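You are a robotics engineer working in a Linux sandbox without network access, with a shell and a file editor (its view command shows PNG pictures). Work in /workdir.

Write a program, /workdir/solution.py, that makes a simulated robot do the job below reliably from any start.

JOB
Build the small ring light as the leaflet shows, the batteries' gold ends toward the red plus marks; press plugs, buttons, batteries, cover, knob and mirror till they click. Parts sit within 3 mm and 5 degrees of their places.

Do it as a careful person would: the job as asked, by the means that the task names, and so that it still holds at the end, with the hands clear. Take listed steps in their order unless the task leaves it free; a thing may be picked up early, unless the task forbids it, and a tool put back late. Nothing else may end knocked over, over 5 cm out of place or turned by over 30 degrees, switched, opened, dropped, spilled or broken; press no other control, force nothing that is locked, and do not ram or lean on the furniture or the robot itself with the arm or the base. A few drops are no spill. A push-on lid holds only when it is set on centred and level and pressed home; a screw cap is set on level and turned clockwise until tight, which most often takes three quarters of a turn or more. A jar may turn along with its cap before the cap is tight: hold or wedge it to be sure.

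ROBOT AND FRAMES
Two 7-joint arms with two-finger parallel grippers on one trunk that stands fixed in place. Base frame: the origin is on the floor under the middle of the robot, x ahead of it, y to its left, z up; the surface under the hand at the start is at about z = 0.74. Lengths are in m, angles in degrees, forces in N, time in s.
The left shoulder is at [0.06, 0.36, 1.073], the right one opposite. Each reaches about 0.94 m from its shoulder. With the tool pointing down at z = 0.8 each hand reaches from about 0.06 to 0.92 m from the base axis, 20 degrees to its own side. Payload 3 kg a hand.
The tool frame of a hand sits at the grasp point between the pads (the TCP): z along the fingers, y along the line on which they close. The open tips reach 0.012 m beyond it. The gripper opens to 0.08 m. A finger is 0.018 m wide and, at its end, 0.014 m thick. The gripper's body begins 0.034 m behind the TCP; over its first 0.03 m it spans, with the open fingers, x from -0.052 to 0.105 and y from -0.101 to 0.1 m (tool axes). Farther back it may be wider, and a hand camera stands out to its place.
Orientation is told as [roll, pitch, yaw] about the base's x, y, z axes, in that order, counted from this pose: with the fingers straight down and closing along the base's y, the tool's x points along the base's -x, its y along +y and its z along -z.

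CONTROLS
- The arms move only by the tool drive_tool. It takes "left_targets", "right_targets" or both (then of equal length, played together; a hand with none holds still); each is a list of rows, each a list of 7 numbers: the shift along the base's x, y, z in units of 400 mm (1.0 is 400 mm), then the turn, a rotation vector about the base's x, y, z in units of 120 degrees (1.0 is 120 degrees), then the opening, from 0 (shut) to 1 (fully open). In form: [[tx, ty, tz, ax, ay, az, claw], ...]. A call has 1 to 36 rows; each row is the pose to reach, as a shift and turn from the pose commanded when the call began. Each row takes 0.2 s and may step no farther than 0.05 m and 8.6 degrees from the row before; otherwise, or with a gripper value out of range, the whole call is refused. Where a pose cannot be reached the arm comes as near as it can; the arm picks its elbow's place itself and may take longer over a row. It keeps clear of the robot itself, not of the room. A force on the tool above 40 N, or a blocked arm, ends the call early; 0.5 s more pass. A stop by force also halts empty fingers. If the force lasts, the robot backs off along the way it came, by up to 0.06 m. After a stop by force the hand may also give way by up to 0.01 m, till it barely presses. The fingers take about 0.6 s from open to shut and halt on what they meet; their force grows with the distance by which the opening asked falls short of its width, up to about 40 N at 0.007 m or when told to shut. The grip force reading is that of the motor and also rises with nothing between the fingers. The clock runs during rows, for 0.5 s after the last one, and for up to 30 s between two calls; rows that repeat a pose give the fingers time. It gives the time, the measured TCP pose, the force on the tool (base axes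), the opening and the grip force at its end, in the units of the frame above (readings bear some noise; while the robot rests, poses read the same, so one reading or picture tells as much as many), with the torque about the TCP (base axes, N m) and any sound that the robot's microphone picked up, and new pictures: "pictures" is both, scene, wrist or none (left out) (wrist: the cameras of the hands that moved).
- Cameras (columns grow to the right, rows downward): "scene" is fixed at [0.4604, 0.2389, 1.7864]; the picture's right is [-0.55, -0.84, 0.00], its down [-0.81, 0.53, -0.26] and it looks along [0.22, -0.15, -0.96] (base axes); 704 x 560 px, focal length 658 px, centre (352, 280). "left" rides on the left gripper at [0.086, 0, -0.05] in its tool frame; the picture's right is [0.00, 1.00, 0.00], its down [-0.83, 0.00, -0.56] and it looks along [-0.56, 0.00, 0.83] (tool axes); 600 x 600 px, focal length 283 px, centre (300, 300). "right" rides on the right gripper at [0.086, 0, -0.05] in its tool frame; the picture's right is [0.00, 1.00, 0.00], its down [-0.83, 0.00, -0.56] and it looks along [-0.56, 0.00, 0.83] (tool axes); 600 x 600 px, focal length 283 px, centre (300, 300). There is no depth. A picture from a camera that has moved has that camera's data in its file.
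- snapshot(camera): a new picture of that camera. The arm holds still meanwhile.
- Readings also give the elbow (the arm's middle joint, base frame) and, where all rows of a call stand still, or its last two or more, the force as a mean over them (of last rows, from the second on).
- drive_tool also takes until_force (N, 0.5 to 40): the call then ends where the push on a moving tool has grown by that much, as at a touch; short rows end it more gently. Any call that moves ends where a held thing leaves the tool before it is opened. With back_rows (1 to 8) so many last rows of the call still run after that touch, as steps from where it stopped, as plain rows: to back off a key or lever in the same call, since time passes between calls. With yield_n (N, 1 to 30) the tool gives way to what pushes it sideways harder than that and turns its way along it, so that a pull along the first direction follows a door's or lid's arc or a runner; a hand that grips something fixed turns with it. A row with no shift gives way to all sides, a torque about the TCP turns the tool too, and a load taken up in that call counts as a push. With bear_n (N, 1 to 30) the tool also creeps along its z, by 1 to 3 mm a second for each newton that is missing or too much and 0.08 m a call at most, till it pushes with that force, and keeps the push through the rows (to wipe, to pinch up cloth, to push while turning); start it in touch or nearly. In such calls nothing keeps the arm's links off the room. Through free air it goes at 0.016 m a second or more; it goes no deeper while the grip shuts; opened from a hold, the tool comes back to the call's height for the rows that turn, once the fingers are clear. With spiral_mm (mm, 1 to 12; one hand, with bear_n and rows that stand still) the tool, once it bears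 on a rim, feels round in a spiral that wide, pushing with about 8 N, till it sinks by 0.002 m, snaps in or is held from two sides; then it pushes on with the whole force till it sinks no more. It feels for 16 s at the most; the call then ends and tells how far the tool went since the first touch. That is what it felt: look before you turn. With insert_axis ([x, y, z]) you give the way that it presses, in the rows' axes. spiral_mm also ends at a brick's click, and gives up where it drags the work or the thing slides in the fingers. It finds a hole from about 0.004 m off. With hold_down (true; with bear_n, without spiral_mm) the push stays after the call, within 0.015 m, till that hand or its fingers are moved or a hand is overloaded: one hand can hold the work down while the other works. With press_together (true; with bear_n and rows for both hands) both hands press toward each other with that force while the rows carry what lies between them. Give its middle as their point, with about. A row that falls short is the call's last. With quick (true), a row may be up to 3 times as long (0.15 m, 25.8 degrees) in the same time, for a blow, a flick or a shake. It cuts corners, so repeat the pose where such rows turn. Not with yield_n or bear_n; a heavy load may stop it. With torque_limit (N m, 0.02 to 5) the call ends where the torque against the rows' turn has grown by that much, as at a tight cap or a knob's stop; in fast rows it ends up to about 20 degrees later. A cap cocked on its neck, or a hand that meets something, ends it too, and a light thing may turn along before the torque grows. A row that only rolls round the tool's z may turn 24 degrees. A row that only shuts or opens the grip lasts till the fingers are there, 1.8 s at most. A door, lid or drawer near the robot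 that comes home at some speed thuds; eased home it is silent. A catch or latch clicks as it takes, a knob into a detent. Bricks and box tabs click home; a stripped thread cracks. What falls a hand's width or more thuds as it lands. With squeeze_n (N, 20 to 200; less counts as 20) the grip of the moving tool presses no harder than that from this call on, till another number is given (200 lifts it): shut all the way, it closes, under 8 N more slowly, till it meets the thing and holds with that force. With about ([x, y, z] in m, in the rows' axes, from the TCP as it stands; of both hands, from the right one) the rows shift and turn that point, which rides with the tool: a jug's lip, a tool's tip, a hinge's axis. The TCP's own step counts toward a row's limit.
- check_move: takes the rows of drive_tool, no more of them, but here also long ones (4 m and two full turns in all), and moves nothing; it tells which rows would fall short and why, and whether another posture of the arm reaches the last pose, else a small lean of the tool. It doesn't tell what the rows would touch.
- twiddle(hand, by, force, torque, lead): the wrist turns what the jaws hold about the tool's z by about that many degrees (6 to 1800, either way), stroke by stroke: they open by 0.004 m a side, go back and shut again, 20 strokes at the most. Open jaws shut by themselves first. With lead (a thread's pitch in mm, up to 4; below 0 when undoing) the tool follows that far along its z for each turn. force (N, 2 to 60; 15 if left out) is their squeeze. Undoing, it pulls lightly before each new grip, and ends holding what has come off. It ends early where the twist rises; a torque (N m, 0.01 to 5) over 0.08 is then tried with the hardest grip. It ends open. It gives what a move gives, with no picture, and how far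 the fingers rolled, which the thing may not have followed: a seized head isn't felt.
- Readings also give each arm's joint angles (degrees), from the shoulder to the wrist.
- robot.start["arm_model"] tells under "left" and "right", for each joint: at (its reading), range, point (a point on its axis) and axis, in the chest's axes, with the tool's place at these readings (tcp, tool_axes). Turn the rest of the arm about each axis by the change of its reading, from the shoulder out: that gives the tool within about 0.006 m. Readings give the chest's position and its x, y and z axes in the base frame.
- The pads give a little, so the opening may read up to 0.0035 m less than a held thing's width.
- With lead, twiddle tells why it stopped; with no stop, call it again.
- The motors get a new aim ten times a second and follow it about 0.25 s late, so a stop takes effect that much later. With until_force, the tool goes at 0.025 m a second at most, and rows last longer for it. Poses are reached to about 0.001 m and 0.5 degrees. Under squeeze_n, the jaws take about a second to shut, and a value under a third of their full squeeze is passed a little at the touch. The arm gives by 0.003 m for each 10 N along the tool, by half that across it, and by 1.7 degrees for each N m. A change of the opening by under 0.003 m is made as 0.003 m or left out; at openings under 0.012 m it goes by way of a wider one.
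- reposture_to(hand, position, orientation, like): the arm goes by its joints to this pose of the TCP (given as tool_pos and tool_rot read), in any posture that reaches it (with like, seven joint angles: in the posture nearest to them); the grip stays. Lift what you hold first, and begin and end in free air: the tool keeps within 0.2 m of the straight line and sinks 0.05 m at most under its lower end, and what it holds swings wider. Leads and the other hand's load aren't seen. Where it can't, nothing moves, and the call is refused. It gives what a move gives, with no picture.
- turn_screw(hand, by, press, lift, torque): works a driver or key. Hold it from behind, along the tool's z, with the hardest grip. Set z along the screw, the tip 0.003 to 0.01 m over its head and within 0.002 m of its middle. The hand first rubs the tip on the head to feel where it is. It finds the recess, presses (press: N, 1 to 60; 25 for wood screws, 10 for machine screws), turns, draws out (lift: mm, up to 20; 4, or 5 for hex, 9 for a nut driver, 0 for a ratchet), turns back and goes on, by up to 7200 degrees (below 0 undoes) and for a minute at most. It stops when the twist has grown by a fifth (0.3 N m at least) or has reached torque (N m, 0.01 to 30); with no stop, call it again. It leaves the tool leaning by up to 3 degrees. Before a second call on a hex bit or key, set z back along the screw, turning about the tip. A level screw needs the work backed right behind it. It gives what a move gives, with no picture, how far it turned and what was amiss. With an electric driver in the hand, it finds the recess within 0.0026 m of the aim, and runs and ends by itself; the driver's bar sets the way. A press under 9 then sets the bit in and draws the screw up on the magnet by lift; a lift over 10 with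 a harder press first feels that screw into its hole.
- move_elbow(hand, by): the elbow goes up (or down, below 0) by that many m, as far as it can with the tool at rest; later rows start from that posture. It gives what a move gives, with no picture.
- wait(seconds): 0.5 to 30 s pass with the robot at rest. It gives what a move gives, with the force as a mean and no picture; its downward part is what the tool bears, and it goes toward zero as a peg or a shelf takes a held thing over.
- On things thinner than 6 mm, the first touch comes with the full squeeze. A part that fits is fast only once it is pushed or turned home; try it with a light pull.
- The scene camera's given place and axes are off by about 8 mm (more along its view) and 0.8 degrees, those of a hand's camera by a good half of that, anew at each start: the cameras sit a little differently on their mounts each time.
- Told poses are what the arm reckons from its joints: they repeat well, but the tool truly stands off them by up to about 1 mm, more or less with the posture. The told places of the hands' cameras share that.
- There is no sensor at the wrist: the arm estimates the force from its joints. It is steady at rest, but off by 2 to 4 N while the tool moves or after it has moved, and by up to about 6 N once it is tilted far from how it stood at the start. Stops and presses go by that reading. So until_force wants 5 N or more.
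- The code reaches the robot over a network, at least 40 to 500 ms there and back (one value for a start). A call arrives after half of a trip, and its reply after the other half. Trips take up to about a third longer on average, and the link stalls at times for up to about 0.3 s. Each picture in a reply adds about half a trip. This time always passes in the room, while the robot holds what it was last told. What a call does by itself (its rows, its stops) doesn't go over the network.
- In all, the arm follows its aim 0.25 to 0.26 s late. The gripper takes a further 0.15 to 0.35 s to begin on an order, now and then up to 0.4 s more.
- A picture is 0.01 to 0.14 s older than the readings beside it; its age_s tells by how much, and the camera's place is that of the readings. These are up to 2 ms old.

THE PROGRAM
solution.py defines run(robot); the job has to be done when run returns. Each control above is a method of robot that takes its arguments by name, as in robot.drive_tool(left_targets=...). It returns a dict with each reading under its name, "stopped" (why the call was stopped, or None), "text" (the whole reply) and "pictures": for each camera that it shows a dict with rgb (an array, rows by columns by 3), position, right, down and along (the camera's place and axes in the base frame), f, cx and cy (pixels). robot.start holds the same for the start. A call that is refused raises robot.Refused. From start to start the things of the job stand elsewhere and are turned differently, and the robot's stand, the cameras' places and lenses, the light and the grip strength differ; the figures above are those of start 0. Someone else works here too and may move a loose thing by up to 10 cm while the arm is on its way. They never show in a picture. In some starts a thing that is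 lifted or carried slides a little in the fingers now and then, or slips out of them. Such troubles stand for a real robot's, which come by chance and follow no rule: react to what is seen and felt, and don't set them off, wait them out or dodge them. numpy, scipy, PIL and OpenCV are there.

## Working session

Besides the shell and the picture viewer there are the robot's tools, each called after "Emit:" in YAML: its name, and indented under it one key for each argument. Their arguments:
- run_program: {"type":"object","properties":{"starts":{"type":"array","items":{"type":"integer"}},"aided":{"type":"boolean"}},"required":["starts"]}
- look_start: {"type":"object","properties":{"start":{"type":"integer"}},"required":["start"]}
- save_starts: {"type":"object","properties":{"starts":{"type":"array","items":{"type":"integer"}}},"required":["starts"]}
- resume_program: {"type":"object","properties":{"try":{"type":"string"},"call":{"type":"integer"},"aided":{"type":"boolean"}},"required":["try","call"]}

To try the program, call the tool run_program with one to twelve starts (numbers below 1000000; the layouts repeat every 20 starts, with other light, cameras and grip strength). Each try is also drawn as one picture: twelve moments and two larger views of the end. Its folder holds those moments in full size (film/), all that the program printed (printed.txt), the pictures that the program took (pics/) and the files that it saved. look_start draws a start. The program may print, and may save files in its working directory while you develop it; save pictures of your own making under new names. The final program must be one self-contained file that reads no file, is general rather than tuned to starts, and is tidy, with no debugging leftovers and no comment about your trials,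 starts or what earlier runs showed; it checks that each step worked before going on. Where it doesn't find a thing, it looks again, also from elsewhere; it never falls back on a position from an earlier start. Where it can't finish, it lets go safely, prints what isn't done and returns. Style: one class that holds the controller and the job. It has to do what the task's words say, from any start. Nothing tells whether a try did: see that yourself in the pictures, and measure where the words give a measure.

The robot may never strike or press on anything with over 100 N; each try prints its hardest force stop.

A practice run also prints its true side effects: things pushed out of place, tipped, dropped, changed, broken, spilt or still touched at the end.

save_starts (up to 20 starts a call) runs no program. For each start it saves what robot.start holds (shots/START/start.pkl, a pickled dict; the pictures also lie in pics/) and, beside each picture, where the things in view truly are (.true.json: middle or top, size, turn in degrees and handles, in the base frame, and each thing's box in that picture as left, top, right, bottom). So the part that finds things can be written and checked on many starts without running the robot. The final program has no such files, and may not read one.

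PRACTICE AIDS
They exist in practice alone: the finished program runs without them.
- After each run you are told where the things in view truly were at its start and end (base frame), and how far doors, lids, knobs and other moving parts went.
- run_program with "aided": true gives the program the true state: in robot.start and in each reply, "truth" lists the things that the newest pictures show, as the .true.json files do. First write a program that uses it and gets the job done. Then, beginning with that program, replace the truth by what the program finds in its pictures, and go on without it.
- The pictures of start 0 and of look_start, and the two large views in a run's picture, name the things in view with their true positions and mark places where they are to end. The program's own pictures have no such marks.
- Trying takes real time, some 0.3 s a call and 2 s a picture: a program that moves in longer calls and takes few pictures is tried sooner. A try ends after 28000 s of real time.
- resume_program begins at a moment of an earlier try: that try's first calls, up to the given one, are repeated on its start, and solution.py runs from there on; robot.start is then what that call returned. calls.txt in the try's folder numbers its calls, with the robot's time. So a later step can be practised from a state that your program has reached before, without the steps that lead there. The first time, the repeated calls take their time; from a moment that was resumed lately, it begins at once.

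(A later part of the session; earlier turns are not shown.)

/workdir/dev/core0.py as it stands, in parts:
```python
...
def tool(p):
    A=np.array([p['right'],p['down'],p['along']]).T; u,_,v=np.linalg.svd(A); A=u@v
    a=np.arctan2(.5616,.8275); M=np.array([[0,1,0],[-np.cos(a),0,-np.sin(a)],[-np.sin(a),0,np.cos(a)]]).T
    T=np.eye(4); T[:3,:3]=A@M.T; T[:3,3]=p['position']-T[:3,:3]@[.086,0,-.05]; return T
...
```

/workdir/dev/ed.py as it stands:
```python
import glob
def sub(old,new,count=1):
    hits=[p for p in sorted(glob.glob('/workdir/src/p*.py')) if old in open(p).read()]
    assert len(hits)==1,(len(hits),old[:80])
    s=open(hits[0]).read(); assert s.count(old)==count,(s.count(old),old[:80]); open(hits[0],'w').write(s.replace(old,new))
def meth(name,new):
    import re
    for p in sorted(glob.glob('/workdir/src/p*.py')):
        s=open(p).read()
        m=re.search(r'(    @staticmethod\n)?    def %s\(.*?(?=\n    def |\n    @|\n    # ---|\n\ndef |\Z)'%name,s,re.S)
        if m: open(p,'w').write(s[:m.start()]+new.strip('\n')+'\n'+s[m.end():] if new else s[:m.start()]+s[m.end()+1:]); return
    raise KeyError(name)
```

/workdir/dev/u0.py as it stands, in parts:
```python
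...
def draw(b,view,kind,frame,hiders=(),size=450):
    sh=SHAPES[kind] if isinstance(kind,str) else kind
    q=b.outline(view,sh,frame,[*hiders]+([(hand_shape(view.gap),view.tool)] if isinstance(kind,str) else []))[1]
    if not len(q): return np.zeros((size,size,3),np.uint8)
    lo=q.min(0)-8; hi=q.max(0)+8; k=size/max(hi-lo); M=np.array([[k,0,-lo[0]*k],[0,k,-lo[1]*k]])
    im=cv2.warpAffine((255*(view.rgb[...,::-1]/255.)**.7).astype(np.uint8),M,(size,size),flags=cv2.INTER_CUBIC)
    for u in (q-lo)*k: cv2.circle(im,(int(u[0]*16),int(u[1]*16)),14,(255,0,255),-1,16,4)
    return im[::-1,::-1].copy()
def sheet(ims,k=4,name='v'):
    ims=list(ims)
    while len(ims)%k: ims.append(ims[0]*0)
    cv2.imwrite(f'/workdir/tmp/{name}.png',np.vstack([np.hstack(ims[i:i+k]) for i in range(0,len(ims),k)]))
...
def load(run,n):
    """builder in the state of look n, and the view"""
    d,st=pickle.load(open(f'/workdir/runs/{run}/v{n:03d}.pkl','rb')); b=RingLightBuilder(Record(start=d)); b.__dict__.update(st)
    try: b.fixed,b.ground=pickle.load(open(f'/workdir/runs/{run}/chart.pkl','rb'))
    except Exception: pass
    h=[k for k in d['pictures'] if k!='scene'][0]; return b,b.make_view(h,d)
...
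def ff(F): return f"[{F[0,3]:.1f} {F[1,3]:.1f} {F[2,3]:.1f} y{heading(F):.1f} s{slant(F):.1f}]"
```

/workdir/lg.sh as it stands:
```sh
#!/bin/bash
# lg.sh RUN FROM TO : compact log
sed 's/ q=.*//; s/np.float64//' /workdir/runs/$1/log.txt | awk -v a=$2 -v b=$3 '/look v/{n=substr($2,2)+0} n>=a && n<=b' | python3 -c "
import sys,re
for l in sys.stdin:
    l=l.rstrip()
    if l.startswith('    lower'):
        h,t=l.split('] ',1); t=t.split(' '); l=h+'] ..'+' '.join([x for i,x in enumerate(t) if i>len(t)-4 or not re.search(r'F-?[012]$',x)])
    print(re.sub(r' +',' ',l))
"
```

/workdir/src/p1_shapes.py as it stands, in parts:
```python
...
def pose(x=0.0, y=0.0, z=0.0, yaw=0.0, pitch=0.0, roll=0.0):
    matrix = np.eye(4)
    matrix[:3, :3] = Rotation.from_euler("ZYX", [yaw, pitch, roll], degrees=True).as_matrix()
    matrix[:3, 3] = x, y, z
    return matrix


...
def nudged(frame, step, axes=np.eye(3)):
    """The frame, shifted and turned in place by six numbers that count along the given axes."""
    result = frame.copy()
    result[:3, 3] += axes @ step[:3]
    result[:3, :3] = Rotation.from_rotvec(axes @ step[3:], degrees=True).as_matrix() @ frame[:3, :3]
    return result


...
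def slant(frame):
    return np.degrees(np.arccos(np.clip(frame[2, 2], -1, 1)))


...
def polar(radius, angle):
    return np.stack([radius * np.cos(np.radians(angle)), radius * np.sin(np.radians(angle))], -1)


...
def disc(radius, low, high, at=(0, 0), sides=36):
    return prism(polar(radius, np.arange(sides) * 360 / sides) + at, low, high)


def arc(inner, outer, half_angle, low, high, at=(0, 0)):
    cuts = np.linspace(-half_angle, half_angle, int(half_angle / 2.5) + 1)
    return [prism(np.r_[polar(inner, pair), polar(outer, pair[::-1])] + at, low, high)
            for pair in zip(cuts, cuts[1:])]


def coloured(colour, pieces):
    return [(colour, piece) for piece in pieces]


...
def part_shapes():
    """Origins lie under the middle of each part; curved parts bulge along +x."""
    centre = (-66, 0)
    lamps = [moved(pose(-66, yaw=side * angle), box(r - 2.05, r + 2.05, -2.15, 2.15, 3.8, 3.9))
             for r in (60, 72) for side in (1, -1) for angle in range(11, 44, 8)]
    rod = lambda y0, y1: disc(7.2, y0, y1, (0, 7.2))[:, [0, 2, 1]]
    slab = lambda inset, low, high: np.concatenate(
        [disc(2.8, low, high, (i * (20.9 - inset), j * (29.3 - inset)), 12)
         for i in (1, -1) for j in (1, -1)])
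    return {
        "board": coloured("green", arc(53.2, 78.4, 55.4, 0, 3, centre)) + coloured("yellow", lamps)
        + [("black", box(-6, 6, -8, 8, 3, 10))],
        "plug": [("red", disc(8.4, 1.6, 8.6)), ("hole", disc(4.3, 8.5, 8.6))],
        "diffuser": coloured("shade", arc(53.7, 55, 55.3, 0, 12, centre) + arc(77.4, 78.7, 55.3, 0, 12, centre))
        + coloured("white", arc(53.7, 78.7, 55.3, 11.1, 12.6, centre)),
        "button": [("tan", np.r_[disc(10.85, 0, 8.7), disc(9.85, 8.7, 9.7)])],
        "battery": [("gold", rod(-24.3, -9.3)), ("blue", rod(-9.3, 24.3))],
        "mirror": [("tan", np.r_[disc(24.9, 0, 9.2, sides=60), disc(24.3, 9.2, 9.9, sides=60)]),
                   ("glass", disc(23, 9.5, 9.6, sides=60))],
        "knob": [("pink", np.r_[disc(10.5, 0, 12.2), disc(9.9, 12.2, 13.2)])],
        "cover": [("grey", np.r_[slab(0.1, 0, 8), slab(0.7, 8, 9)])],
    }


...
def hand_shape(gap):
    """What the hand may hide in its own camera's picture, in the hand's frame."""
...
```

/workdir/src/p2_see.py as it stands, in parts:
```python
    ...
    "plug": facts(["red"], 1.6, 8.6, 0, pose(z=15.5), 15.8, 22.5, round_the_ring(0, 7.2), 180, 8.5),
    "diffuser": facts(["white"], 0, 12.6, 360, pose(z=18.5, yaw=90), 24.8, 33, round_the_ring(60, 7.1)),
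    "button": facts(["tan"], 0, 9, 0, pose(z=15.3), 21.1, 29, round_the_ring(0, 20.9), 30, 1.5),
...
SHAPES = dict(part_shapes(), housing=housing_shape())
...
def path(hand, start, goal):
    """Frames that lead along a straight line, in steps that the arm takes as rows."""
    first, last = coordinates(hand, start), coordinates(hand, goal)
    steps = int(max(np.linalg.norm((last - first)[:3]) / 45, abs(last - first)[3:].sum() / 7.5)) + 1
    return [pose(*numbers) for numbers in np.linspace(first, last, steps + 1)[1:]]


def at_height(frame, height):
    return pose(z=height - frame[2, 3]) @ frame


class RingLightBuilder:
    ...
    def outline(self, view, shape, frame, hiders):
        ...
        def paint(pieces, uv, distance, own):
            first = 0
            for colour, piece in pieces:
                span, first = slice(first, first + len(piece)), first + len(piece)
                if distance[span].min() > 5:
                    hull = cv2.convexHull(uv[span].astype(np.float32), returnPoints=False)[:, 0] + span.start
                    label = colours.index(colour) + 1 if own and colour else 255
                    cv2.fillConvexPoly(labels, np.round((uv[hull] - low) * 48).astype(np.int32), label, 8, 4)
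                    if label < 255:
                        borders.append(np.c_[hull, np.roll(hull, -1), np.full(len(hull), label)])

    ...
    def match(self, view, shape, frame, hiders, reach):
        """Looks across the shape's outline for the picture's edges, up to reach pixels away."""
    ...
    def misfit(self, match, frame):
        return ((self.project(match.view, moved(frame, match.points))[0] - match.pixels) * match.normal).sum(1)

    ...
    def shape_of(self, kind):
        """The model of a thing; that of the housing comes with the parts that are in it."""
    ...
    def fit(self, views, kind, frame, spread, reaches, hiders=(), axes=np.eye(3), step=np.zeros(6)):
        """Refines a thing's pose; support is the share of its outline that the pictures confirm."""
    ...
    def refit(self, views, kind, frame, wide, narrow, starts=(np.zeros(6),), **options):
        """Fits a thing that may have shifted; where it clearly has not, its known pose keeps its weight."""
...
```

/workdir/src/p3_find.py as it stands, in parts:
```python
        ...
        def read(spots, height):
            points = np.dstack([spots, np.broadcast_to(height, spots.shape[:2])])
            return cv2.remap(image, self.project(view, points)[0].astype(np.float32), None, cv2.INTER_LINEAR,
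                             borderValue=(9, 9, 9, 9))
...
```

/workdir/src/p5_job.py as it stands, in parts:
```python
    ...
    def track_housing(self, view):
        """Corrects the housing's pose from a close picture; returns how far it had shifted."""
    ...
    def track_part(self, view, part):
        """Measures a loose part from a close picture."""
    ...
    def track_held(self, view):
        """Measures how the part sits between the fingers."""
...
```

```bash
cd /workdir/dev; python3 - <<'E'
from ed import *
sub('''            first = 0
            for colour, piece in pieces:
                span, first = slice(first, first + len(piece)), first + len(piece)
                if distance[span].min() > 5:
''','''            """Paints the pieces from low to high, and from far to near."""
            ends = np.cumsum([len(piece) for _, piece in pieces])
            layers = [(round(piece[:, 2].max()), -distance[end - len(piece):end].mean(), end - len(piece), end, colour)
                      for (colour, piece), end in zip(pieces, ends)]
            for _, _, first, end, colour in sorted(layers):
                span = slice(first, end)
                if distance[span].min() > 5:
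''')
E
cat > w5.py <<'E'
exec(open('u0.py').read())
import re
from scipy.optimize import minimize
from multiprocessing import Pool
def cases(kind):
    out=[]
    for run in sorted(glob.glob('/workdir/runs/01[12]_*')):
        run=os.path.basename(run); n=0
        for l in open(f'/workdir/runs/{run}/log.txt'):
            m=re.match(r'  look v(\d+)',l)
            if m: n=int(m.group(1))
            m=re.match(r'    refit %s in (\w+) \[(\S+) (\S+) (\S+) y(\S+) s(\S+)\] step \[(.*?)\] sup (\S+)'%kind,l)
            if m: out.append((run,n,m.group(1),[float(x) for x in m.groups()[1:5]],np.array(m.group(7).split(),float),float(m.group(8))))
    return out
def dshape(ri,ro,ha,zb,zt,c,ci):
    cuts=np.linspace(-ha,ha,23); centre=(-66,0)
    top=[np.r_[a,b] for a,b in zip(arc(ri,ro,ha,zb-1,zb,centre),arc(ri+ci,ro-c,ha,zb,zt,centre))]
    return coloured("shade", arc(ri, ri+1.3, ha, 0, zb, centre) + arc(ro-1.3, ro, ha, 0, zb, centre))+coloured("white",top)
if __name__=='__main__':
    C=[c for c in cases('diffuser') if c[5]>.65 and abs(c[4][2])<1]; C=[c for c in C if c[0]!='012_start6' or c[1]<45][:40]
    D=[]
    for run,n,fn,p,st,su in C:
        b,v=load(run,n)
        if fn=='track_held':
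            if slant(b.held.grip)>.1: continue
            D.append((b,v,fn,v.tool@np.linalg.inv(b.held.grip),v.tool[:3,:3]))
        else:
            F=pose(p[0],p[1],p[2]-st[2],p[3]); D.append((b,v,fn,F,F[:3,:3]))
    print(len(D))
    def one(a):
        i,x=a; SHAPES['diffuser']=dshape(*x); b,v,fn,F,ax=D[i]
        r=b.fit([v],'diffuser',F,(3,.3,.2,.2,.4,1) if fn=='track_held' else (3,3,.2,0,0,3),(4,2,1.5),axes=ax)
        m=b.match(v,SHAPES['diffuser'],r.pose,[(hand_shape(v.gap),v.tool)],2); e=b.misfit(m,r.pose)
        return (np.log1p((e/.5)**2).sum()+2*(m.expected-len(e)))/m.expected,r.support,*(r.step*np.array([1,np.sign(F[:3,0]@ax[:,1]) if fn=='track_held' else 1,1,1,1,1]))
    pool=Pool(os.cpu_count()); H=np.array([d[2]=='track_held' for d in D])
    def ev(x,show=False):
        R=np.array(pool.map(one,[(i,x) for i in range(len(D))]))
        c=R[:,0].mean()+(R[H,3].mean()/.3)**2*.1+(R[:,4].mean()/.2)**2*.05
        if show: print(np.round(x,2),round(c,3),'held',R[H].mean(0),'table',R[~H].mean(0),flush=True)
        return c
    t=time.time(); ev([53.7,78.7,55.3,12.1,12.6,0,0],1); print(time.time()-t,os.cpu_count())
    x=np.array([53.7,78.7,55.3,11,12.6,1.5,1.5]); best=ev(x,1)
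    for h in (.8,.4,.4,.2):
        for i in range(7):
            for s in (1,-1):
                ok=False
                while True:
                    y=x.copy(); y[i]+=s*h*(.5 if i==2 else 1); c=ev(y)
                    if c<best: x,best,ok=y,c,True
                    else: break
                if ok: break
        ev(x,1)
E
OMP_NUM_THREADS=1 OPENBLAS_NUM_THREADS=1 timeout 560 python3 w5.py
```

```text
40
[53.7 78.7 55.3 12.1 12.6  0.   0. ] 1.035 held [ 0.88  0.72  0.22  0.55 -0.06  0.02  0.11  0.05] table [ 0.6   0.87 -0.03  0.   -0.12  0.   -0.   -0.07]
1.3999898433685303 2
[53.7 78.7 55.3 11.  12.6  1.5  1.5] 1.16 held [ 1.25  0.55  0.48  0.46  0.27  0.03  0.18 -0.07] table [ 0.73  0.86  0.12 -0.04  0.15 -0.   -0.    0.07]
[53.7 79.5 55.3 11.  12.6  1.5  1.5] 0.796 held [1.02 0.64 0.84 0.09 0.2  0.02 0.15 0.02] table [ 0.68  0.85 -0.46 -0.35 -0.15  0.   -0.   -0.  ]
[54.1 79.5 55.3 11.8 13.   1.5  1.5] 0.677 held [ 0.78  0.76  0.92  0.09 -0.01  0.04  0.2   0.04] table [ 0.59  0.88 -0.66 -0.36 -0.2   0.   -0.   -0.15]
[54.5 79.5 54.9 12.2 13.4  1.5  1.5] 0.641 held [0.58 0.84 0.44 0.07 0.   0.03 0.27 0.1 ] table [ 0.64  0.89 -0.9  -0.14 -0.14  0.   -0.   -0.15]
[54.5 79.5 54.9 12.  13.2  1.5  1.5] 0.63 held [0.65 0.83 0.41 0.06 0.09 0.04 0.38 0.05] table [ 0.61  0.9  -0.9  -0.15 -0.1   0.   -0.   -0.13]
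```

```bash
cd /workdir/dev; python3 - <<'E'
s=open('w5.py').read()
s=s.replace("SHAPES['diffuser']=dshape(*x); b,v,fn,F,ax=D[i]","SHAPES['diffuser']=dshape(66-x[0],66+x[0],*x[2:]); b,v,fn,F,ax=D[i]; F=F@pose(x[1]*(fn=='track_held'))")
s=s.replace("ev([53.7,78.7,55.3,12.1,12.6,0,0],1)","ev([12.5,.9,55.3,12.1,12.6,0,0],1)").replace("x=np.array([53.7,78.7,55.3,11,12.6,1.5,1.5])","x=np.array([12.5,.6,55.3,11.4,12.8,1.2,1.2])").replace("(.8,.4,.4,.2)","(.4,.4,.2,.2,.1)")
open('w5.py','w').write(s)
E
OMP_NUM_THREADS=1 OPENBLAS_NUM_THREADS=1 timeout 560 python3 w5.py
```

```text
40
[12.5  0.9 55.3 12.1 12.6  0.   0. ] 0.659 held [ 0.81  0.74 -0.01  0.02 -0.05  0.02  0.13  0.03] table [ 0.58  0.87  0.19  0.1  -0.1   0.   -0.   -0.01]
1.2394726276397705 2
[12.5  0.6 55.3 11.4 12.8  1.2  1.2] 0.797 held [ 1.02  0.65  0.09  0.23  0.24  0.03  0.3  -0.04] table [ 0.57  0.91  0.27  0.08  0.12 -0.   -0.    0.05]
[12.5  1.  55.9 12.2 13.2  1.2  1.2] 0.507 held [ 0.57  0.85  0.69 -0.03  0.05  0.03  0.16  0.06] table [ 0.48  0.91  0.21 -0.17 -0.04 -0.    0.   -0.24]
[12.5  1.  55.7 12.2 13.2  1.2  1.6] 0.502 held [ 0.57  0.85  0.46 -0.04  0.06  0.04  0.16  0.06] table [ 0.47  0.91  0.22 -0.11 -0.05 -0.   -0.   -0.19]
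[12.5  1.  55.6 12.2 13.2  1.2  1.6] 0.501 held [ 0.57  0.85  0.34 -0.04  0.06  0.04  0.16  0.05] table [ 0.47  0.92  0.22 -0.07 -0.05 -0.    0.   -0.16]
[12.5  1.  55.6 12.2 13.2  1.2  1.6] 0.501 held [ 0.57  0.85  0.34 -0.04  0.06  0.04  0.16  0.05] table [ 0.47  0.92  0.22 -0.07 -0.05 -0.    0.   -0.16]
[12.5   0.9  55.55 12.2  13.2   1.2   1.6 ] 0.497 held [0.57 0.85 0.28 0.03 0.06 0.04 0.18 0.05] table [ 0.46  0.92  0.22 -0.04 -0.05 -0.    0.   -0.13]
```

```bash
cd /workdir/dev; python3 - <<'E'
from ed import *
sub('''"diffuser": coloured("shade", arc(53.7, 55, 55.3, 0, 12, centre) + arc(77.4, 78.7, 55.3, 0, 12, centre))
        + coloured("white", arc(53.7, 78.7, 55.3, 11.1, 12.6, centre)),''','''"diffuser": coloured("shade", bow(53.5, 54.8, 0, 12.2) + bow(77.2, 78.5, 0, 12.2))
        + coloured("white", map(np.vstack, zip(bow(53.5, 78.5, 11.2, 12.2), bow(55.1, 77.3, 12.2, 13.2)))),''')
sub('''    centre = (-66, 0)
''','''    bow = lambda inner, outer, low, high: [piece - (66, 0, 0) for piece in arc(inner, outer, 55.5, low, high)]
''')
sub('arc(53.2, 78.4, 55.4, 0, 3, centre)','bow(53.2, 78.4, 0, 3)')
sub('def arc(inner, outer, half_angle, low, high, at=(0, 0)):','def arc(inner, outer, half_angle, low, high):')
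sub('polar(outer, pair[::-1])] + at, low, high)\n            for pair','polar(outer, pair[::-1])], low, high) for pair')
sub('pose(z=18.5, yaw=90), 24.8','pose(-0.9, 0, 18.5, 90), 24.8')
E
cat > w6.py <<'E'
exec(open('w5.py').read().split("if __name__")[0])
from multiprocessing import Pool
def one(c):
    kind,(run,n,fn,p,st,su)=c; b,v=load(run,n)
    if fn=='track_held':
        if kind=='diffuser' and slant(b.held.grip)<.01: b.held.grip=pose(-.9)@b.held.grip
        g=b.held.grip; R=[]; o=b.refit; b.refit=lambda *a,**k:(R.append(o(*a,**k)),R[-1])[1]; b.track_held(v); r=R[-1]
    elif fn=='track_housing':
        if b.held and slant(b.held.grip)<.01 and b.held.seat.kind=='diffuser': b.held.grip=pose(-.9)@b.held.grip
        if b.held: b.track_held(v)
        R=[]; o=b.refit; b.refit=lambda *a,**k:(R.append(o(*a,**k)),R[-1])[1]
        try: b.track_housing(v)
        except Exception as e: pass
        r=R[-1]
    else:
        part=min([q for q in b.loose if q.kind==kind],key=lambda q:np.linalg.norm((q.pose-v.tool)[:2,3])); R=[]; o=b.refit; b.refit=lambda *a,**k:(R.append(o(*a,**k)),R[-1])[1]
        try: b.track_part(v,part)
        except RuntimeError: pass
        r=max(R,key=lambda r:r.support)
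    return kind,run,n,fn,st,su,r.step,r.support,(b.held.seat.kind if b.held else '')
if __name__=='__main__':
    C=[(k,c) for k in sys.argv[2].split(',') for c in cases(k) if sys.argv[1] in c[2]]; C=list({(k,c[0],c[1]):(k,c) for k,c in C}.values())
    R=Pool(2).map(one,C)
    for k in sys.argv[2].split(','):
        Q=[r for r in R if r[0]==k]; S=np.array([[*r[6],r[7],r[5]] for r in Q]); print(k,len(Q),'med',np.median(S,0),'mad',np.median(abs(S-np.median(S,0)),0)[:6]*1.5)
        for r in Q:
            if len(sys.argv)>3 or r[7]<.65 or r[7]<r[5]-.08 or (abs(r[6])>[1.5,1.2,1.2,1,1.5,1.2]).any(): print('   ',r[1][2:],r[2],r[8],r[6],round(r[7],2),'was',r[4],r[5])
E
export OMP_NUM_THREADS=1 OPENBLAS_NUM_THREADS=1; python3 w6.py held battery,diffuser,board,plug,button,knob,mirror,cover; python3 w6.py part battery
```

```text
battery 13 med [-0.01 -0.04  0.12  0.    0.09  0.12  0.82  0.65] mad [0.65 0.02 0.29 0.   0.13 0.21]
    2_start0 53 battery [ 0.2  -0.08  1.84  0.01  0.4   0.42] 0.77 was [ 0.47 -0.1   1.6   0.01  0.19  0.3 ] 0.6
    2_start0 54 battery [ 0.05  0.02  0.15 -0.    2.03 -0.23] 0.66 was [ 0.12  0.02  0.07 -0.    1.89 -0.25] 0.61
    2_start0 55 battery [-0.1  -0.05  0.12  0.01  3.44  0.25] 0.42 was [-0.1  -0.02  0.01  0.    3.38  0.18] 0.39
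    2_start0 57 battery [ 0.5   0.   -0.06 -0.    0.    0.15] 0.63 was [ 0.47 -0.03  0.05  0.    0.02  0.05] 0.51
    2_start3 59 battery [-3.12 -0.05  3.34  0.    0.   -0.25] 0.93 was [-3.12 -0.05  3.34  0.    0.   -0.25] 0.93
    2_start7 54 battery [-0.36 -0.05  2.19  0.01  0.22  0.2 ] 0.82 was [-0.16 -0.03  1.99  0.    0.07  0.19] 0.64
    2_start7 58 battery [-0.81 -0.05  2.14  0.01  0.03  0.18] 0.82 was [-1.17 -0.07  2.34  0.01  0.1   0.25] 0.65
diffuser 25 med [ 0.15  0.01  0.11 -0.01  0.08 -0.01  0.88  0.79] mad [0.52 0.06 0.43 0.23 0.19 0.26]
    1_start11 52 diffuser [-0.19 -0.08 -2.75  0.06  0.28 -0.05] 0.89 was [-0.24  0.53 -2.95  0.03  0.4   0.03] 0.8
    2_start3 40 diffuser [-0.81  0.25 -0.18 -0.19 -0.65 -1.52] 0.62 was [-0.93  0.96 -0.14 -0.2  -0.58 -1.38] 0.61
    2_start3 41 diffuser [ 1.22  0.16 -2.23  0.17 -3.35  1.02] 0.57 was [ 1.18  0.01 -1.94  0.19 -4.18  1.33] 0.55
    2_start3 42 diffuser [ 0.62 -0.08 -3.85  0.03  0.18 -0.21] 0.91 was [ 0.6  -0.21 -4.5   0.17  0.23  0.25] 0.87
    2_start3 44 diffuser [-0.11  0.08  2.24 -0.1  -0.59 -0.58] 0.66 was [ 0.32  0.77 -0.31  0.32  0.05  0.12] 0.69
    2_start7 37 diffuser [-1.02 -0.3   3.   -0.01 -0.2   0.75] 0.72 was [-0.22 -0.92 -0.19 -0.42 -0.03 -0.24] 0.73
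board 16 med [-0.14 -0.04 -0.15  0.12 -0.03 -0.    0.66  0.67] mad [0.44 0.07 0.32 0.11 0.31 0.17]
    1_start11 16 board [-0.08 -0.05  0.15  0.15  0.19  0.1 ] 0.43 was [-0.1  -0.05  0.16  0.2   0.22  0.16] 0.45
    2_start0 18 board [-0.32  0.11 -0.11  0.33 -0.02 -0.63] 0.43 was [-0.32  0.11 -0.11  0.35 -0.03 -0.58] 0.45
    2_start0 27 board [-0.47  0.06  0.51  0.25 -0.07  0.04] 0.6 was [-0.51  0.07  0.54  0.3  -0.05  0.14] 0.6
    2_start3 18 board [-0.34 -0.08 -0.18  0.11  0.16 -0.1 ] 0.52 was [-0.31 -0.07 -0.19  0.11  0.11 -0.1 ] 0.52
    2_start6 18 board [-0.85  0.03 -0.62  0.03 -0.74  0.07] 0.48 was [-0.66 -0.01 -0.5   0.09 -2.7   0.22] 0.52
    2_start6 21 board [ 0.06 -0.06  0.05  0.15 -0.03  0.26] 0.58 was [ 0.04 -0.04  0.06  0.19 -0.06  0.35] 0.59
    2_start7 18 board [ 0.44 -0.13 -0.87  0.03 -5.25  0.23] 0.85 was [ 0.4  -0.12 -0.87  0.03 -5.19  0.24] 0.88
    2_start7 21 board [-0.72 -0.02 -1.66 -0.03  0.26  0.  ] 0.72 was [-0.82 -0.04 -1.59 -0.01  0.26  0.02] 0.73
    2_start7 23 board [-0.21 -0.03 -0.19 -0.11  0.13 -0.18] 0.63 was [-0.2  -0.03 -0.19 -0.15  0.15 -0.22] 0.63
    2_start7 26 board [ 0.18 -0.09 -0.2   0.11  0.04  0.15] 0.56 was [ 0.12 -0.09 -0.17  0.18  0.07  0.26] 0.58
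plug 16 med [-0.02 -0.03  0.01  0.01  0.03 -0.    0.87  0.88] mad [0.36 0.04 0.05 0.01 0.03 0.  ]
    1_start11 29 plug [-0.02 -0.07  1.3   0.01  0.03  0.  ] 0.79 was [-0.02 -0.07  1.3   0.01  0.03  0.  ] 0.79
button 13 med [-0.17 -0.01  0.11  0.   -0.16  0.    0.96  0.96] mad [0.66 0.03 0.1  0.   0.04 0.  ]
knob 11 med [ 0.13 -0.06  0.08  0.   -0.05 -0.    0.98  0.98] mad [0.8  0.01 0.11 0.   0.03 0.  ]
    2_start0 63 knob [ 0.13  0.03  0.12 -0.01 -0.07  0.  ] 0.63 was [ 0.13  0.03  0.12 -0.01 -0.07  0.  ] 0.63
    2_start3 67 knob [ 0.66 -0.08  0.11  0.01 -0.01 -0.  ] 0.51 was [ 0.66 -0.08  0.11  0.01 -0.01 -0.  ] 0.51
mirror 4 med [ 0.02 -0.01  0.02 -0.03  0.1   0.    0.93  0.93] mad [0.66 0.08 0.31 0.06 0.3  0.  ]
cover 3 med [-0.09  0.07  0.17  0.07  0.32 -0.03  0.94  0.94] mad [0.05 0.01 0.05 0.06 0.04 0.  ]
battery 11 med [ 0.15 -1.45 -0.17  0.    0.    0.02  0.79  0.5 ] mad [0.65 1.36 0.1  0.   0.   1.53]
    1_start11 66  [-0.28 -3.4  -0.21  0.    0.    1.18] 0.83 was [-0.28 -3.4  -0.21  0.    0.    1.18] 0.83
    2_start0 52  [ 0.15 -0.81  0.19 -0.    0.   -1.46] 0.74 was [ 0.01  1.23 -0.08  0.    0.   -1.03] 0.38
    2_start0 56  [-0.18 -3.89 -0.21  0.   -0.   -0.15] 0.95 was [-0.29  2.29 -0.15  0.   -0.   -0.48] 0.36
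    2_start0 58  [-0.38 -1.45 -0.33  0.   -0.    0.3 ] 0.85 was [-0.38 -1.45 -0.33  0.   -0.    0.3 ] 0.85
    2_start3 58  [ 0.16 -4.67  0.24 -0.   -0.    1.04] 0.82 was [ 0.08 -0.94 -0.14  0.   -0.    0.88] 0.79
    2_start7 53  [ 0.88 -0.67  0.1  -0.    0.   -1.74] 0.77 was [ 1.02 -2.9  -0.04  0.    0.   -1.93] 0.49
    2_start7 55  [ 0.1  -2.35 -0.19  0.    0.   -0.09] 0.69 was [-0.13  3.52 -0.04  0.    0.    0.32] 0.41
    2_start7 57  [ 0.69  2.78  0.09 -0.    0.   -2.26] 0.79 was [ 0.55  0.47  0.04  0.   -0.   -1.3 ] 0.5
    2_start7 59  [ 0.76 -1.98 -0.1   0.   -0.    0.4 ] 0.74 was [ 0.74  3.56 -0.04 -0.    0.   -0.24] 0.43
```

```bash
cd /workdir/dev; cat > w7.py <<'E'
exec(open('w5.py').read().split("if __name__")[0])
def bshape(r,l0,l1,l2,bev):
    rod = lambda y0, y1,rr=r: disc(rr, y0, y1, (0, 7.2))[:, [0, 2, 1]]
    return [("gold", np.r_[rod(l0+bev,l1),rod(l0,l1,r-bev)]), ("blue", np.r_[rod(l1, l2-bev),rod(l1,l2,r-bev)])]
D=[]
for run,n,fn,p,st,su in cases('battery'):
    b,v=load(run,n)
    if fn=='track_held':
        if slant(b.held.grip)>.1 or abs(st[4])>1: continue
        D.append((b,v,fn,pose(*p),v.tool[:3,:3],run,n))
    elif not any(d[5:]==(run,n) for d in D):
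        part=min([q for q in b.loose if q.kind=='battery'],key=lambda q:np.linalg.norm((q.pose-v.tool)[:2,3]))
        F=b.refit([v],'battery',part.pose,(6,6,.2,0,0,6),(6,6,.2,0,0,6)).pose
        D.append((b,v,fn,at_height(F,part.pose[2,3]),F[:3,:3],run,n))
def one(a):
    i,x=a; SHAPES['battery']=bshape(*x[:5]); b,v,fn,F,ax=D[i][:5]
    if fn!='track_held' and F[2,3]>745: F=pose(z=x[5])@F
    r=b.fit([v],'battery',F,(3,.3,2,.2,.4,1) if fn=='track_held' else (3,3,.2,0,0,3),(4,2,1.5),axes=ax)
    m=b.match(v,SHAPES['battery'],r.pose,[(hand_shape(v.gap),v.tool)],2); e=b.misfit(m,r.pose)
    return (np.log1p((e/.5)**2).sum()+2*(m.expected-len(e)))/m.expected,r.support,*r.step
pool=Pool(2); H=np.array([d[2]=='track_held' for d in D])
def ev(x,show=False):
    R=np.array(pool.map(one,[(i,x) for i in range(len(D))])); c=R[:,0].mean()+(R[~H,4].mean()/.2)**2*.05
    if show: print(np.round(x,2),round(c,3),'held',R[H].mean(0),'table',R[~H].mean(0),flush=True)
    return c
x=np.array([7.2,-24.3,-9.3,24.3,0.01,0]); best=ev(x,1)
for h in (.4,.4,.2,.2,.1):
    for i in range(6):
        for s in (1,-1):
            ok=False
            while True:
                y=x.copy(); y[i]+=s*h*(.3 if i==0 else 1); c=ev(y)
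                if c<best: x,best,ok=y,c,True
                else: break
            if ok: break
    ev(x,1)
ims=[]
for i in np.nonzero(~H)[0][:8]:
    b,v,fn,F,ax=D[i][:5]; r=one((i,x)); print(D[i][5:],ff(F),np.array(r)); ims.append(draw(b,v,'battery',nudged(F,np.array(r[2:]),ax),size=380))
sheet(ims,4)
E
export OMP_NUM_THREADS=1 OPENBLAS_NUM_THREADS=1; python3 w7.py
```

```text
[  7.2  -24.3   -9.3   24.3    0.01   0.  ] 0.715 held [ 0.51  0.89  0.07  0.01 -0.08 -0.    0.04  0.06] table [ 0.92  0.76 -0.   -0.01 -0.03  0.   -0.    0.01]
[  7.08 -23.9   -9.3   23.9    0.01   0.4 ] 0.661 held [ 0.52  0.89 -1.21  0.01  0.75 -0.    0.01  0.08] table [ 0.8   0.78  0.05 -0.14 -0.   -0.    0.   -0.18]
[  7.08 -23.9   -9.3   23.5    0.01   0.4 ] 0.659 held [ 0.5   0.9  -1.56  0.    0.98 -0.   -0.02  0.06] table [ 0.82  0.76  0.05 -0.09  0.   -0.   -0.   -0.17]
[  7.08 -23.9   -9.3   23.5    0.01   0.4 ] 0.659 held [ 0.5   0.9  -1.56  0.    0.98 -0.   -0.02  0.06] table [ 0.82  0.76  0.05 -0.09  0.   -0.   -0.   -0.17]
[  7.08 -23.9   -9.3   23.5    0.01   0.4 ] 0.659 held [ 0.5   0.9  -1.56  0.    0.98 -0.   -0.02  0.06] table [ 0.82  0.76  0.05 -0.09  0.   -0.   -0.   -0.17]
[  7.08 -23.9   -9.3   23.5    0.01   0.5 ] 0.656 held [ 0.5   0.9  -1.56  0.    0.98 -0.   -0.02  0.06] table [ 0.81  0.76  0.05 -0.07  0.   -0.   -0.   -0.18]
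('011_start11', 64) [432.5 253.7 747.7 y-4.1 s0.0] [ 0.86  0.74 -0.01 -0.68 -0.01  0.    0.   -0.04]
('011_start11', 66) [438.2 338.1 747.6 y-3.7 s0.0] [ 0.78  0.81  0.04  0.92  0.06 -0.   -0.    0.11]
('012_start0', 52) [598.0 527.4 747.4 y-5.7 s0.0] [ 0.94  0.68 -0.04 -0.67 -0.   -0.   -0.   -0.14]
('012_start0', 56) [556.6 32.2 740.1 y-120.2 s0.0] [ 0.62  0.87 -0.01 -0.15  0.02  0.   -0.    0.01]
('012_start0', 58) [590.0 441.9 747.4 y-5.2 s0.0] [ 0.66  0.85  0.03  0.79  0.01 -0.    0.    0.18]
('012_start3', 58) [594.8 298.9 747.4 y6.5 s0.0] [ 0.73  0.85  0.06  0.47  0.   -0.   -0.   -0.13]
('012_start3', 60) [584.8 383.4 747.3 y6.3 s0.0] [ 0.71  0.85  0.    0.47  0.01 -0.   -0.   -0.05]
('012_start7', 53) [647.4 299.5 747.5 y-16.1 s0.0] [ 0.95  0.68  0.08 -0.67 -0.02 -0.    0.   -0.3 ]
```

View /workdir/tmp/v.png

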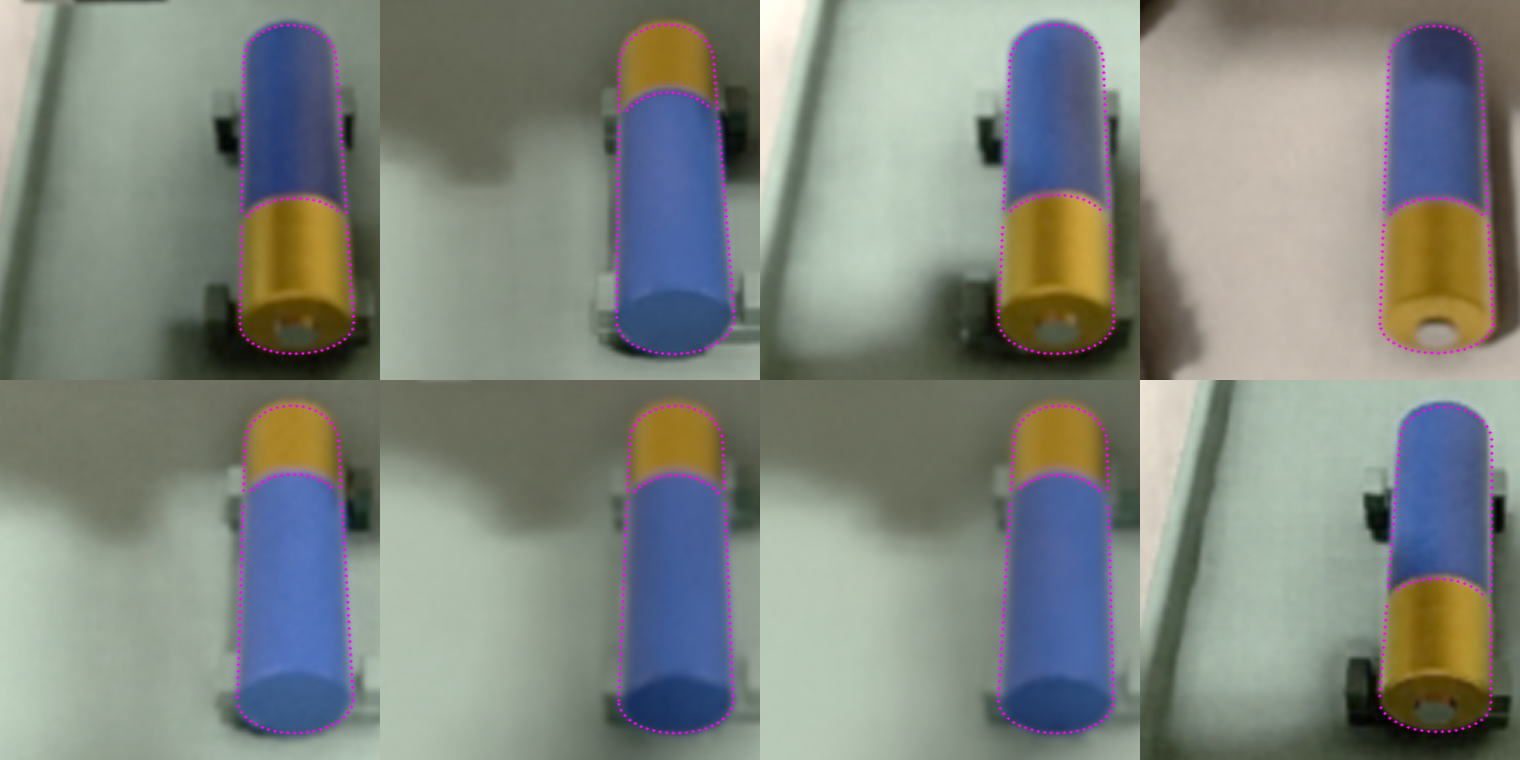

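```bash
cd /workdir/dev; export OMP_NUM_THREADS=1 OPENBLAS_NUM_THREADS=1; python3 w6.py track_housing housing | cut -c1-150 | head -50
```

```text
housing 110 med [-0.02  0.13 -0.06  0.   -0.    0.06  0.87  0.88] mad [0.52 0.5  0.42 0.   0.   0.27]
    1_start11 22 board [-1.5  -0.82 -0.19 -0.    0.   -0.05] 0.8 was [-1.5  -0.81 -0.19 -0.    0.   -0.04] 0.81
    1_start11 29 plug [-1.6   1.51  0.11 -0.   -0.    0.33] 0.89 was [-1.61  1.53  0.1  -0.   -0.    0.34] 0.88
    2_start0 38 diffuser [-0.61 -1.4   0.1  -0.   -0.   -0.23] 0.92 was [-0.59 -1.41  0.09 -0.   -0.   -0.19] 0.93
    2_start3 41 diffuser [ 1.02 -1.86 -0.21 -0.   -0.    0.07] 0.92 was [ 1.02 -1.86 -0.21 -0.   -0.    0.08] 0.93
    2_start3 53 button [ 0.88 -0.26 -0.41 -0.    0.    1.01] 0.62 was [ 0.89 -0.26 -0.43 -0.    0.    1.02] 0.6
    2_start3 69 cover [-0.67 -1.33 -0.19  0.    0.   -0.47] 0.88 was [-0.63 -1.32 -0.2   0.    0.   -0.47] 0.88
    2_start6 24  [-0.54  1.64 -0.51  0.    0.    0.12] 0.87 was [-0.54  1.65 -0.5   0.    0.    0.16] 0.9
```

```bash
cd /workdir; ./lg.sh 012_start0 60 66 | cut -c1-200 | tail -32; cd dev; cat > w8.py <<'E'
exec(open('u0.py').read())
ims=[]
for run,n in (('012_start0',63),('012_start3',53)):
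    b,v=load(run,n); b.track_held(v); b.track_housing(v); print(ff(b.housing))
    ims+=[draw(b,v,b.shape_of('housing'),b.housing,[(SHAPES[b.held.seat.kind],v.tool@np.linalg.inv(b.held.grip)),(hand_shape(v.gap),v.tool)],size=750)]
sheet(ims,2)
E
python3 w8.py
```

```text
 refit mirror in track_part [586.5 -134.1 743.7 y0.0 s0.0] step [ 0.22 -0.25 -0.04 -0. -0. 0. ] sup 0.92
 grasp off [-0.07 0.17 1.21] gap 48.3 F [-0.2 -0.9 0. ] grip 40.0
 look v061 left [683.3 102.6 802.5 y-35.0 s0.3] t=920.0 from place
 refit mirror in track_held [683.1 102.9 786.6 y-35.0 s0.5] step [-0.35 0.04 -0.67 -0.01 0.42 0. ] sup 0.87
 refit housing in track_housing [683.5 103.0 740.3 y-5.0 s0.0] step [-0.31 0.12 0.21 0. 0. -0.11] sup 0.90
 lower [683.7 102.8 767.5 y-35.0 s0.4] ..1.7(0.4,-0.2)F4 1.7(0.4,-0.1)F8/0,0 1.7(0.4,-0.2)F10/-1,1 1.6(0.6,-0.2)F14/-3,2 1.5(0.6,-0.2)F16/-4,2 1.5(0.6,-0.2)F16/-2,1 0.7(0.2,0.0)F19/-4,3*snap 0.7(0.2,0
 -> (True, (0.6923186955444862)) gap 48.3
PLAN knob left cost 0.3 at [601.6 362.7 760.7 y-0.0 s0.0] makeshift False cpu 0.0
 look v062 left [601.2 362.1 801.7 y-0.1 s0.3] t=949.2 from pick
 refit knob in track_part [601.8 362.3 743.8 y-0.0 s0.0] step [ 0.18 -0.4 0.05 -0. -0. -0. ] sup 1.00
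 grasp off [-0.42 -0.68 -0.18] gap 19.8 F [ 0.9 -1.3 0. ] grip 40.4
 look v063 left [527.9 115.9 802.1 y-5.2 s0.2] t=959.6 from place
 refit knob in track_held [528.0 115.9 785.2 y-5.2 s0.3] step [ 0.13 0.03 0.12 -0.01 -0.07 0. ] sup 0.63
 refit housing in track_housing [682.2 104.0 740.4 y-4.8 s0.0] step [-1.34 1.03 0.27 -0. -0. 0.18] sup 0.75
 lower [526.6 117.0 767.3 y-4.8 s0.1] ..6.5(-0.1,0.0)F4 6.4(-0.0,0.0)F8/-2,3 6.4(-0.1,0.0)F-1
 -> (False, (6.42598920184048)) gap 19.8
 lower [527.8 117.0 767.3 y-4.8 s0.1] ..6.8(-0.7,-0.1)F4 6.8(-0.7,-0.1)F8/-2,2 6.8(-0.7,-0.1)F3
 -> (False, (6.825989201840457)) gap 19.8
 lower [527.2 118.0 767.3 y-4.8 s0.1] ..6.7(-0.1,-0.6)F4 6.6(-0.1,-0.7)F8/-3,3 6.8(0.1,-0.1)F-0
 -> (False, (6.625989201840412)) gap 19.8
 lower [526.0 118.0 767.3 y-4.8 s0.1] ..0.3(0.4,-0.2)F4 0.2(0.7,-0.5)F7/-1,2 0.1(0.7,-0.5)F12/-2,-0 0.0(0.7,-0.4)F14/-2,0 -0.7(0.1,-0.0)F14/-4,1*snap -0.7(0.1,-0.0)F18/-4,2 -0.6(0.1,0.1)F2
 -> (True, (-0.6740107981596566)) gap 19.8
PLAN cover right cost 1.8 at [589.8 -248.3 758.0 y3.3 s0.0] makeshift False cpu 0.0
 look v064 right [589.3 -248.3 802.0 y3.0 s0.3] t=1012.8 from pick
 refit cover in track_part [590.1 -248.8 743.7 y2.8 s0.0] step [ 0.2 -0.56 -0.05 0. 0. -0.47] sup 0.99
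 grasp off [-0.68 0.1 0.23] gap 63.4 F [-0.1 -0.3 0.5] grip 40.3
 look v065 right [570.4 113.7 802.2 y-4.7 s0.4] t=1023.8 from place
 refit cover in track_held [570.9 113.6 787.4 y-4.6 s0.3] step [ 0.52 0.03 -0.02 0.11 0.05 0.11] sup 0.94
 refit housing in track_housing [681.5 104.1 740.0 y-5.2 s0.0] step [-0.7 0.12 -0.13 0. -0. -0.46] sup 0.85
 lower [569.4 114.4 773.8 y-5.4 s0.1] ..0.9(0.4,0.4)F6 0.9(0.5,0.4)F8/-2,-2 0.8(0.6,0.5)F12/-2,-4 0.8(0.7,0.4)F13/-2,-2 -0.3(0.5,-0.0)F16/-2,-5*snap -0.3(0.5,-0.0)F17/-4,-3 -0.3(0.2,-0.3)F-1
 -> (True, (-0.3113398662644613)) gap 63.4
END
[682.2 104.0 740.4 y-4.8 s0.0]
[688.6 -35.3 739.7 y16.5 s0.0]
```

View /workdir/tmp/v.png

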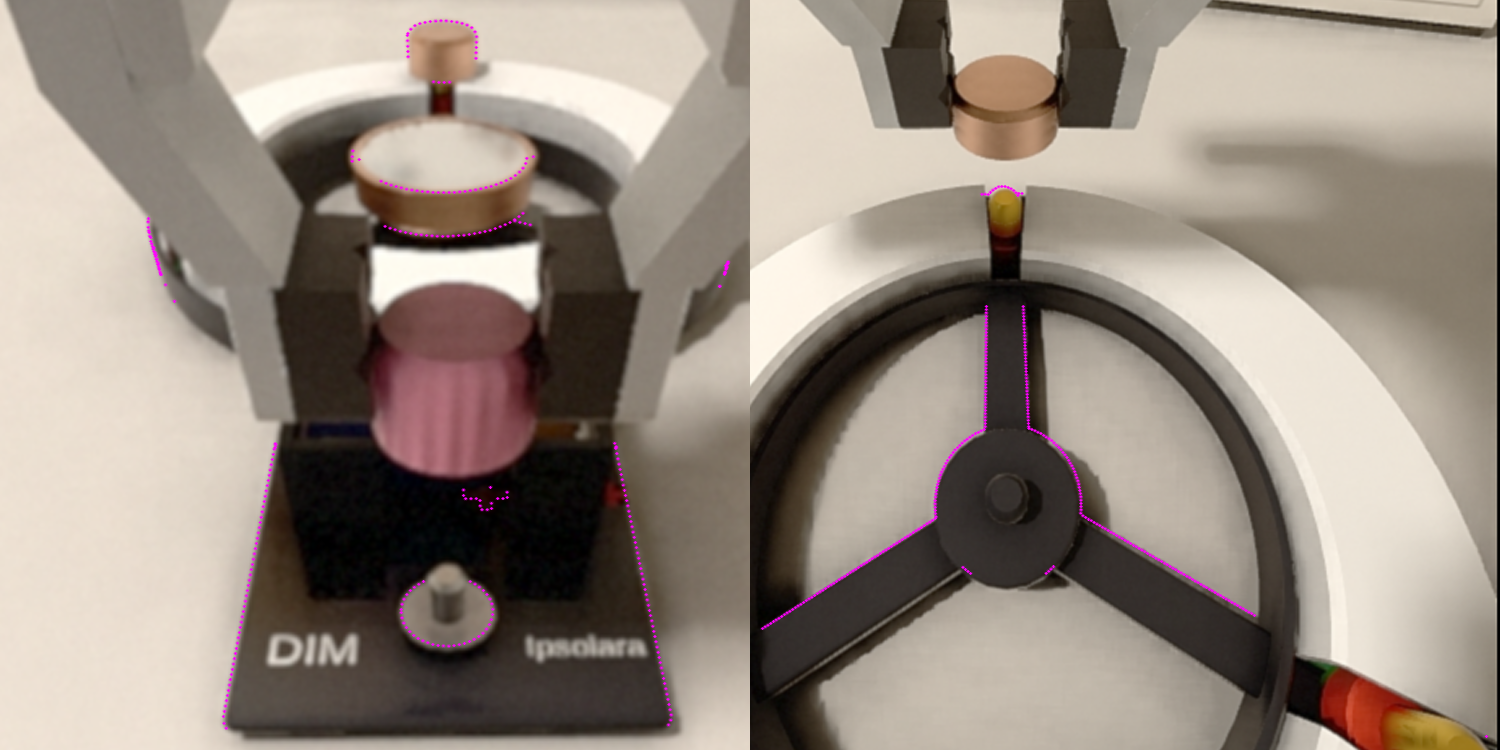

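```bash
cd /workdir; for r in runs/01[12]_*; do python3 - $r <<'E'
import sys,re
k=None;out=[]
for l in open(sys.argv[1]+'/log.txt'):
    if l.startswith('PLAN'): out.append([l.split()[1][:4]+l.split()[2][0].upper(),''])
    if l.startswith('SPOT'): out[-1][1]+='s'
    if l.startswith('TROUBLE') and out: out[-1][1]+='!'
    if l.startswith('    -> '): out[-1][1]+='*' if 'True' in l else '.'
print(sys.argv[1][5:],' '.join(a+b for a,b in out))
E
done; cat > sm.py <<'E'
import sys,re,glob
for r in sorted(sum((glob.glob(f'/workdir/runs/{a}*') for a in sys.argv[1:]),[])):
    out=[]
    try: L=open(r+'/log.txt').readlines()
    except FileNotFoundError: continue
    n=0
    for l in L:
        if l.startswith('  look'): n=int(l.split()[1][1:])
        if l.startswith('PLAN'): out.append(l.split()[1][:4]+l.split()[2][0].upper())
        if l.startswith('SLIDE'): out.append('SLIDE')
        if l.startswith('SPOT'): out[-1]+='s'
        if l.startswith('TROUBLE'): out.append(f'<{n}:{l[8:].strip()[:44]}>')
        if l.startswith('    -> '): out[-1]+='*' if 'True' in l else '.'
    print(r[14:],' '.join(out))
E
```

```text
011_start11 boarL. boarL. boarL. plugR* plugL* plugR* diffR. diffR diffR. diffR! diffR! diffR! diffR! diffR! diffR! diffR! diffR! diffR! diffR! diffR! diffR! diffR. buttR! buttL* buttR! buttR* buttL! buttL* battR* battL.* mirrR! mirrR* knobR* coveR! coveR*
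011_start6 
012_start0 boarL. boarL. boarL. plugL* plugL* plugL* diffRs. diffL. diffR. diffR. buttL* buttL...* buttR* battL.......!.......!s. battL* battL.* mirrL* knobL...* coveR*
012_start3 boarL. boarL. boarL. plugL* plugL* plugL* diffR.......!.......!s. diffL. diffR. diffR. buttR* buttR* buttR* battL..* battL.* mirrR* knobL! knobL! knobL! knobL* coveR*!
012_start6 boarL. boarL. boarL. plugL* plugL* plugL* diffL. diffRs. diffRs. diffRs. diffRs. diffRs. diffRs. diffRs. diffRs.
012_start7 boarL. boarLs. boarR. boarL. plugL* plugLs. plugR* plugL* diffR. diffR. diffR. buttR* buttRs. buttR* buttR* battLs. battR* battLs. battR.* mirrR* knobLs. knobLs. knobLs. knobLs. knobLs. knobLs. knobLs. knobLs.
```

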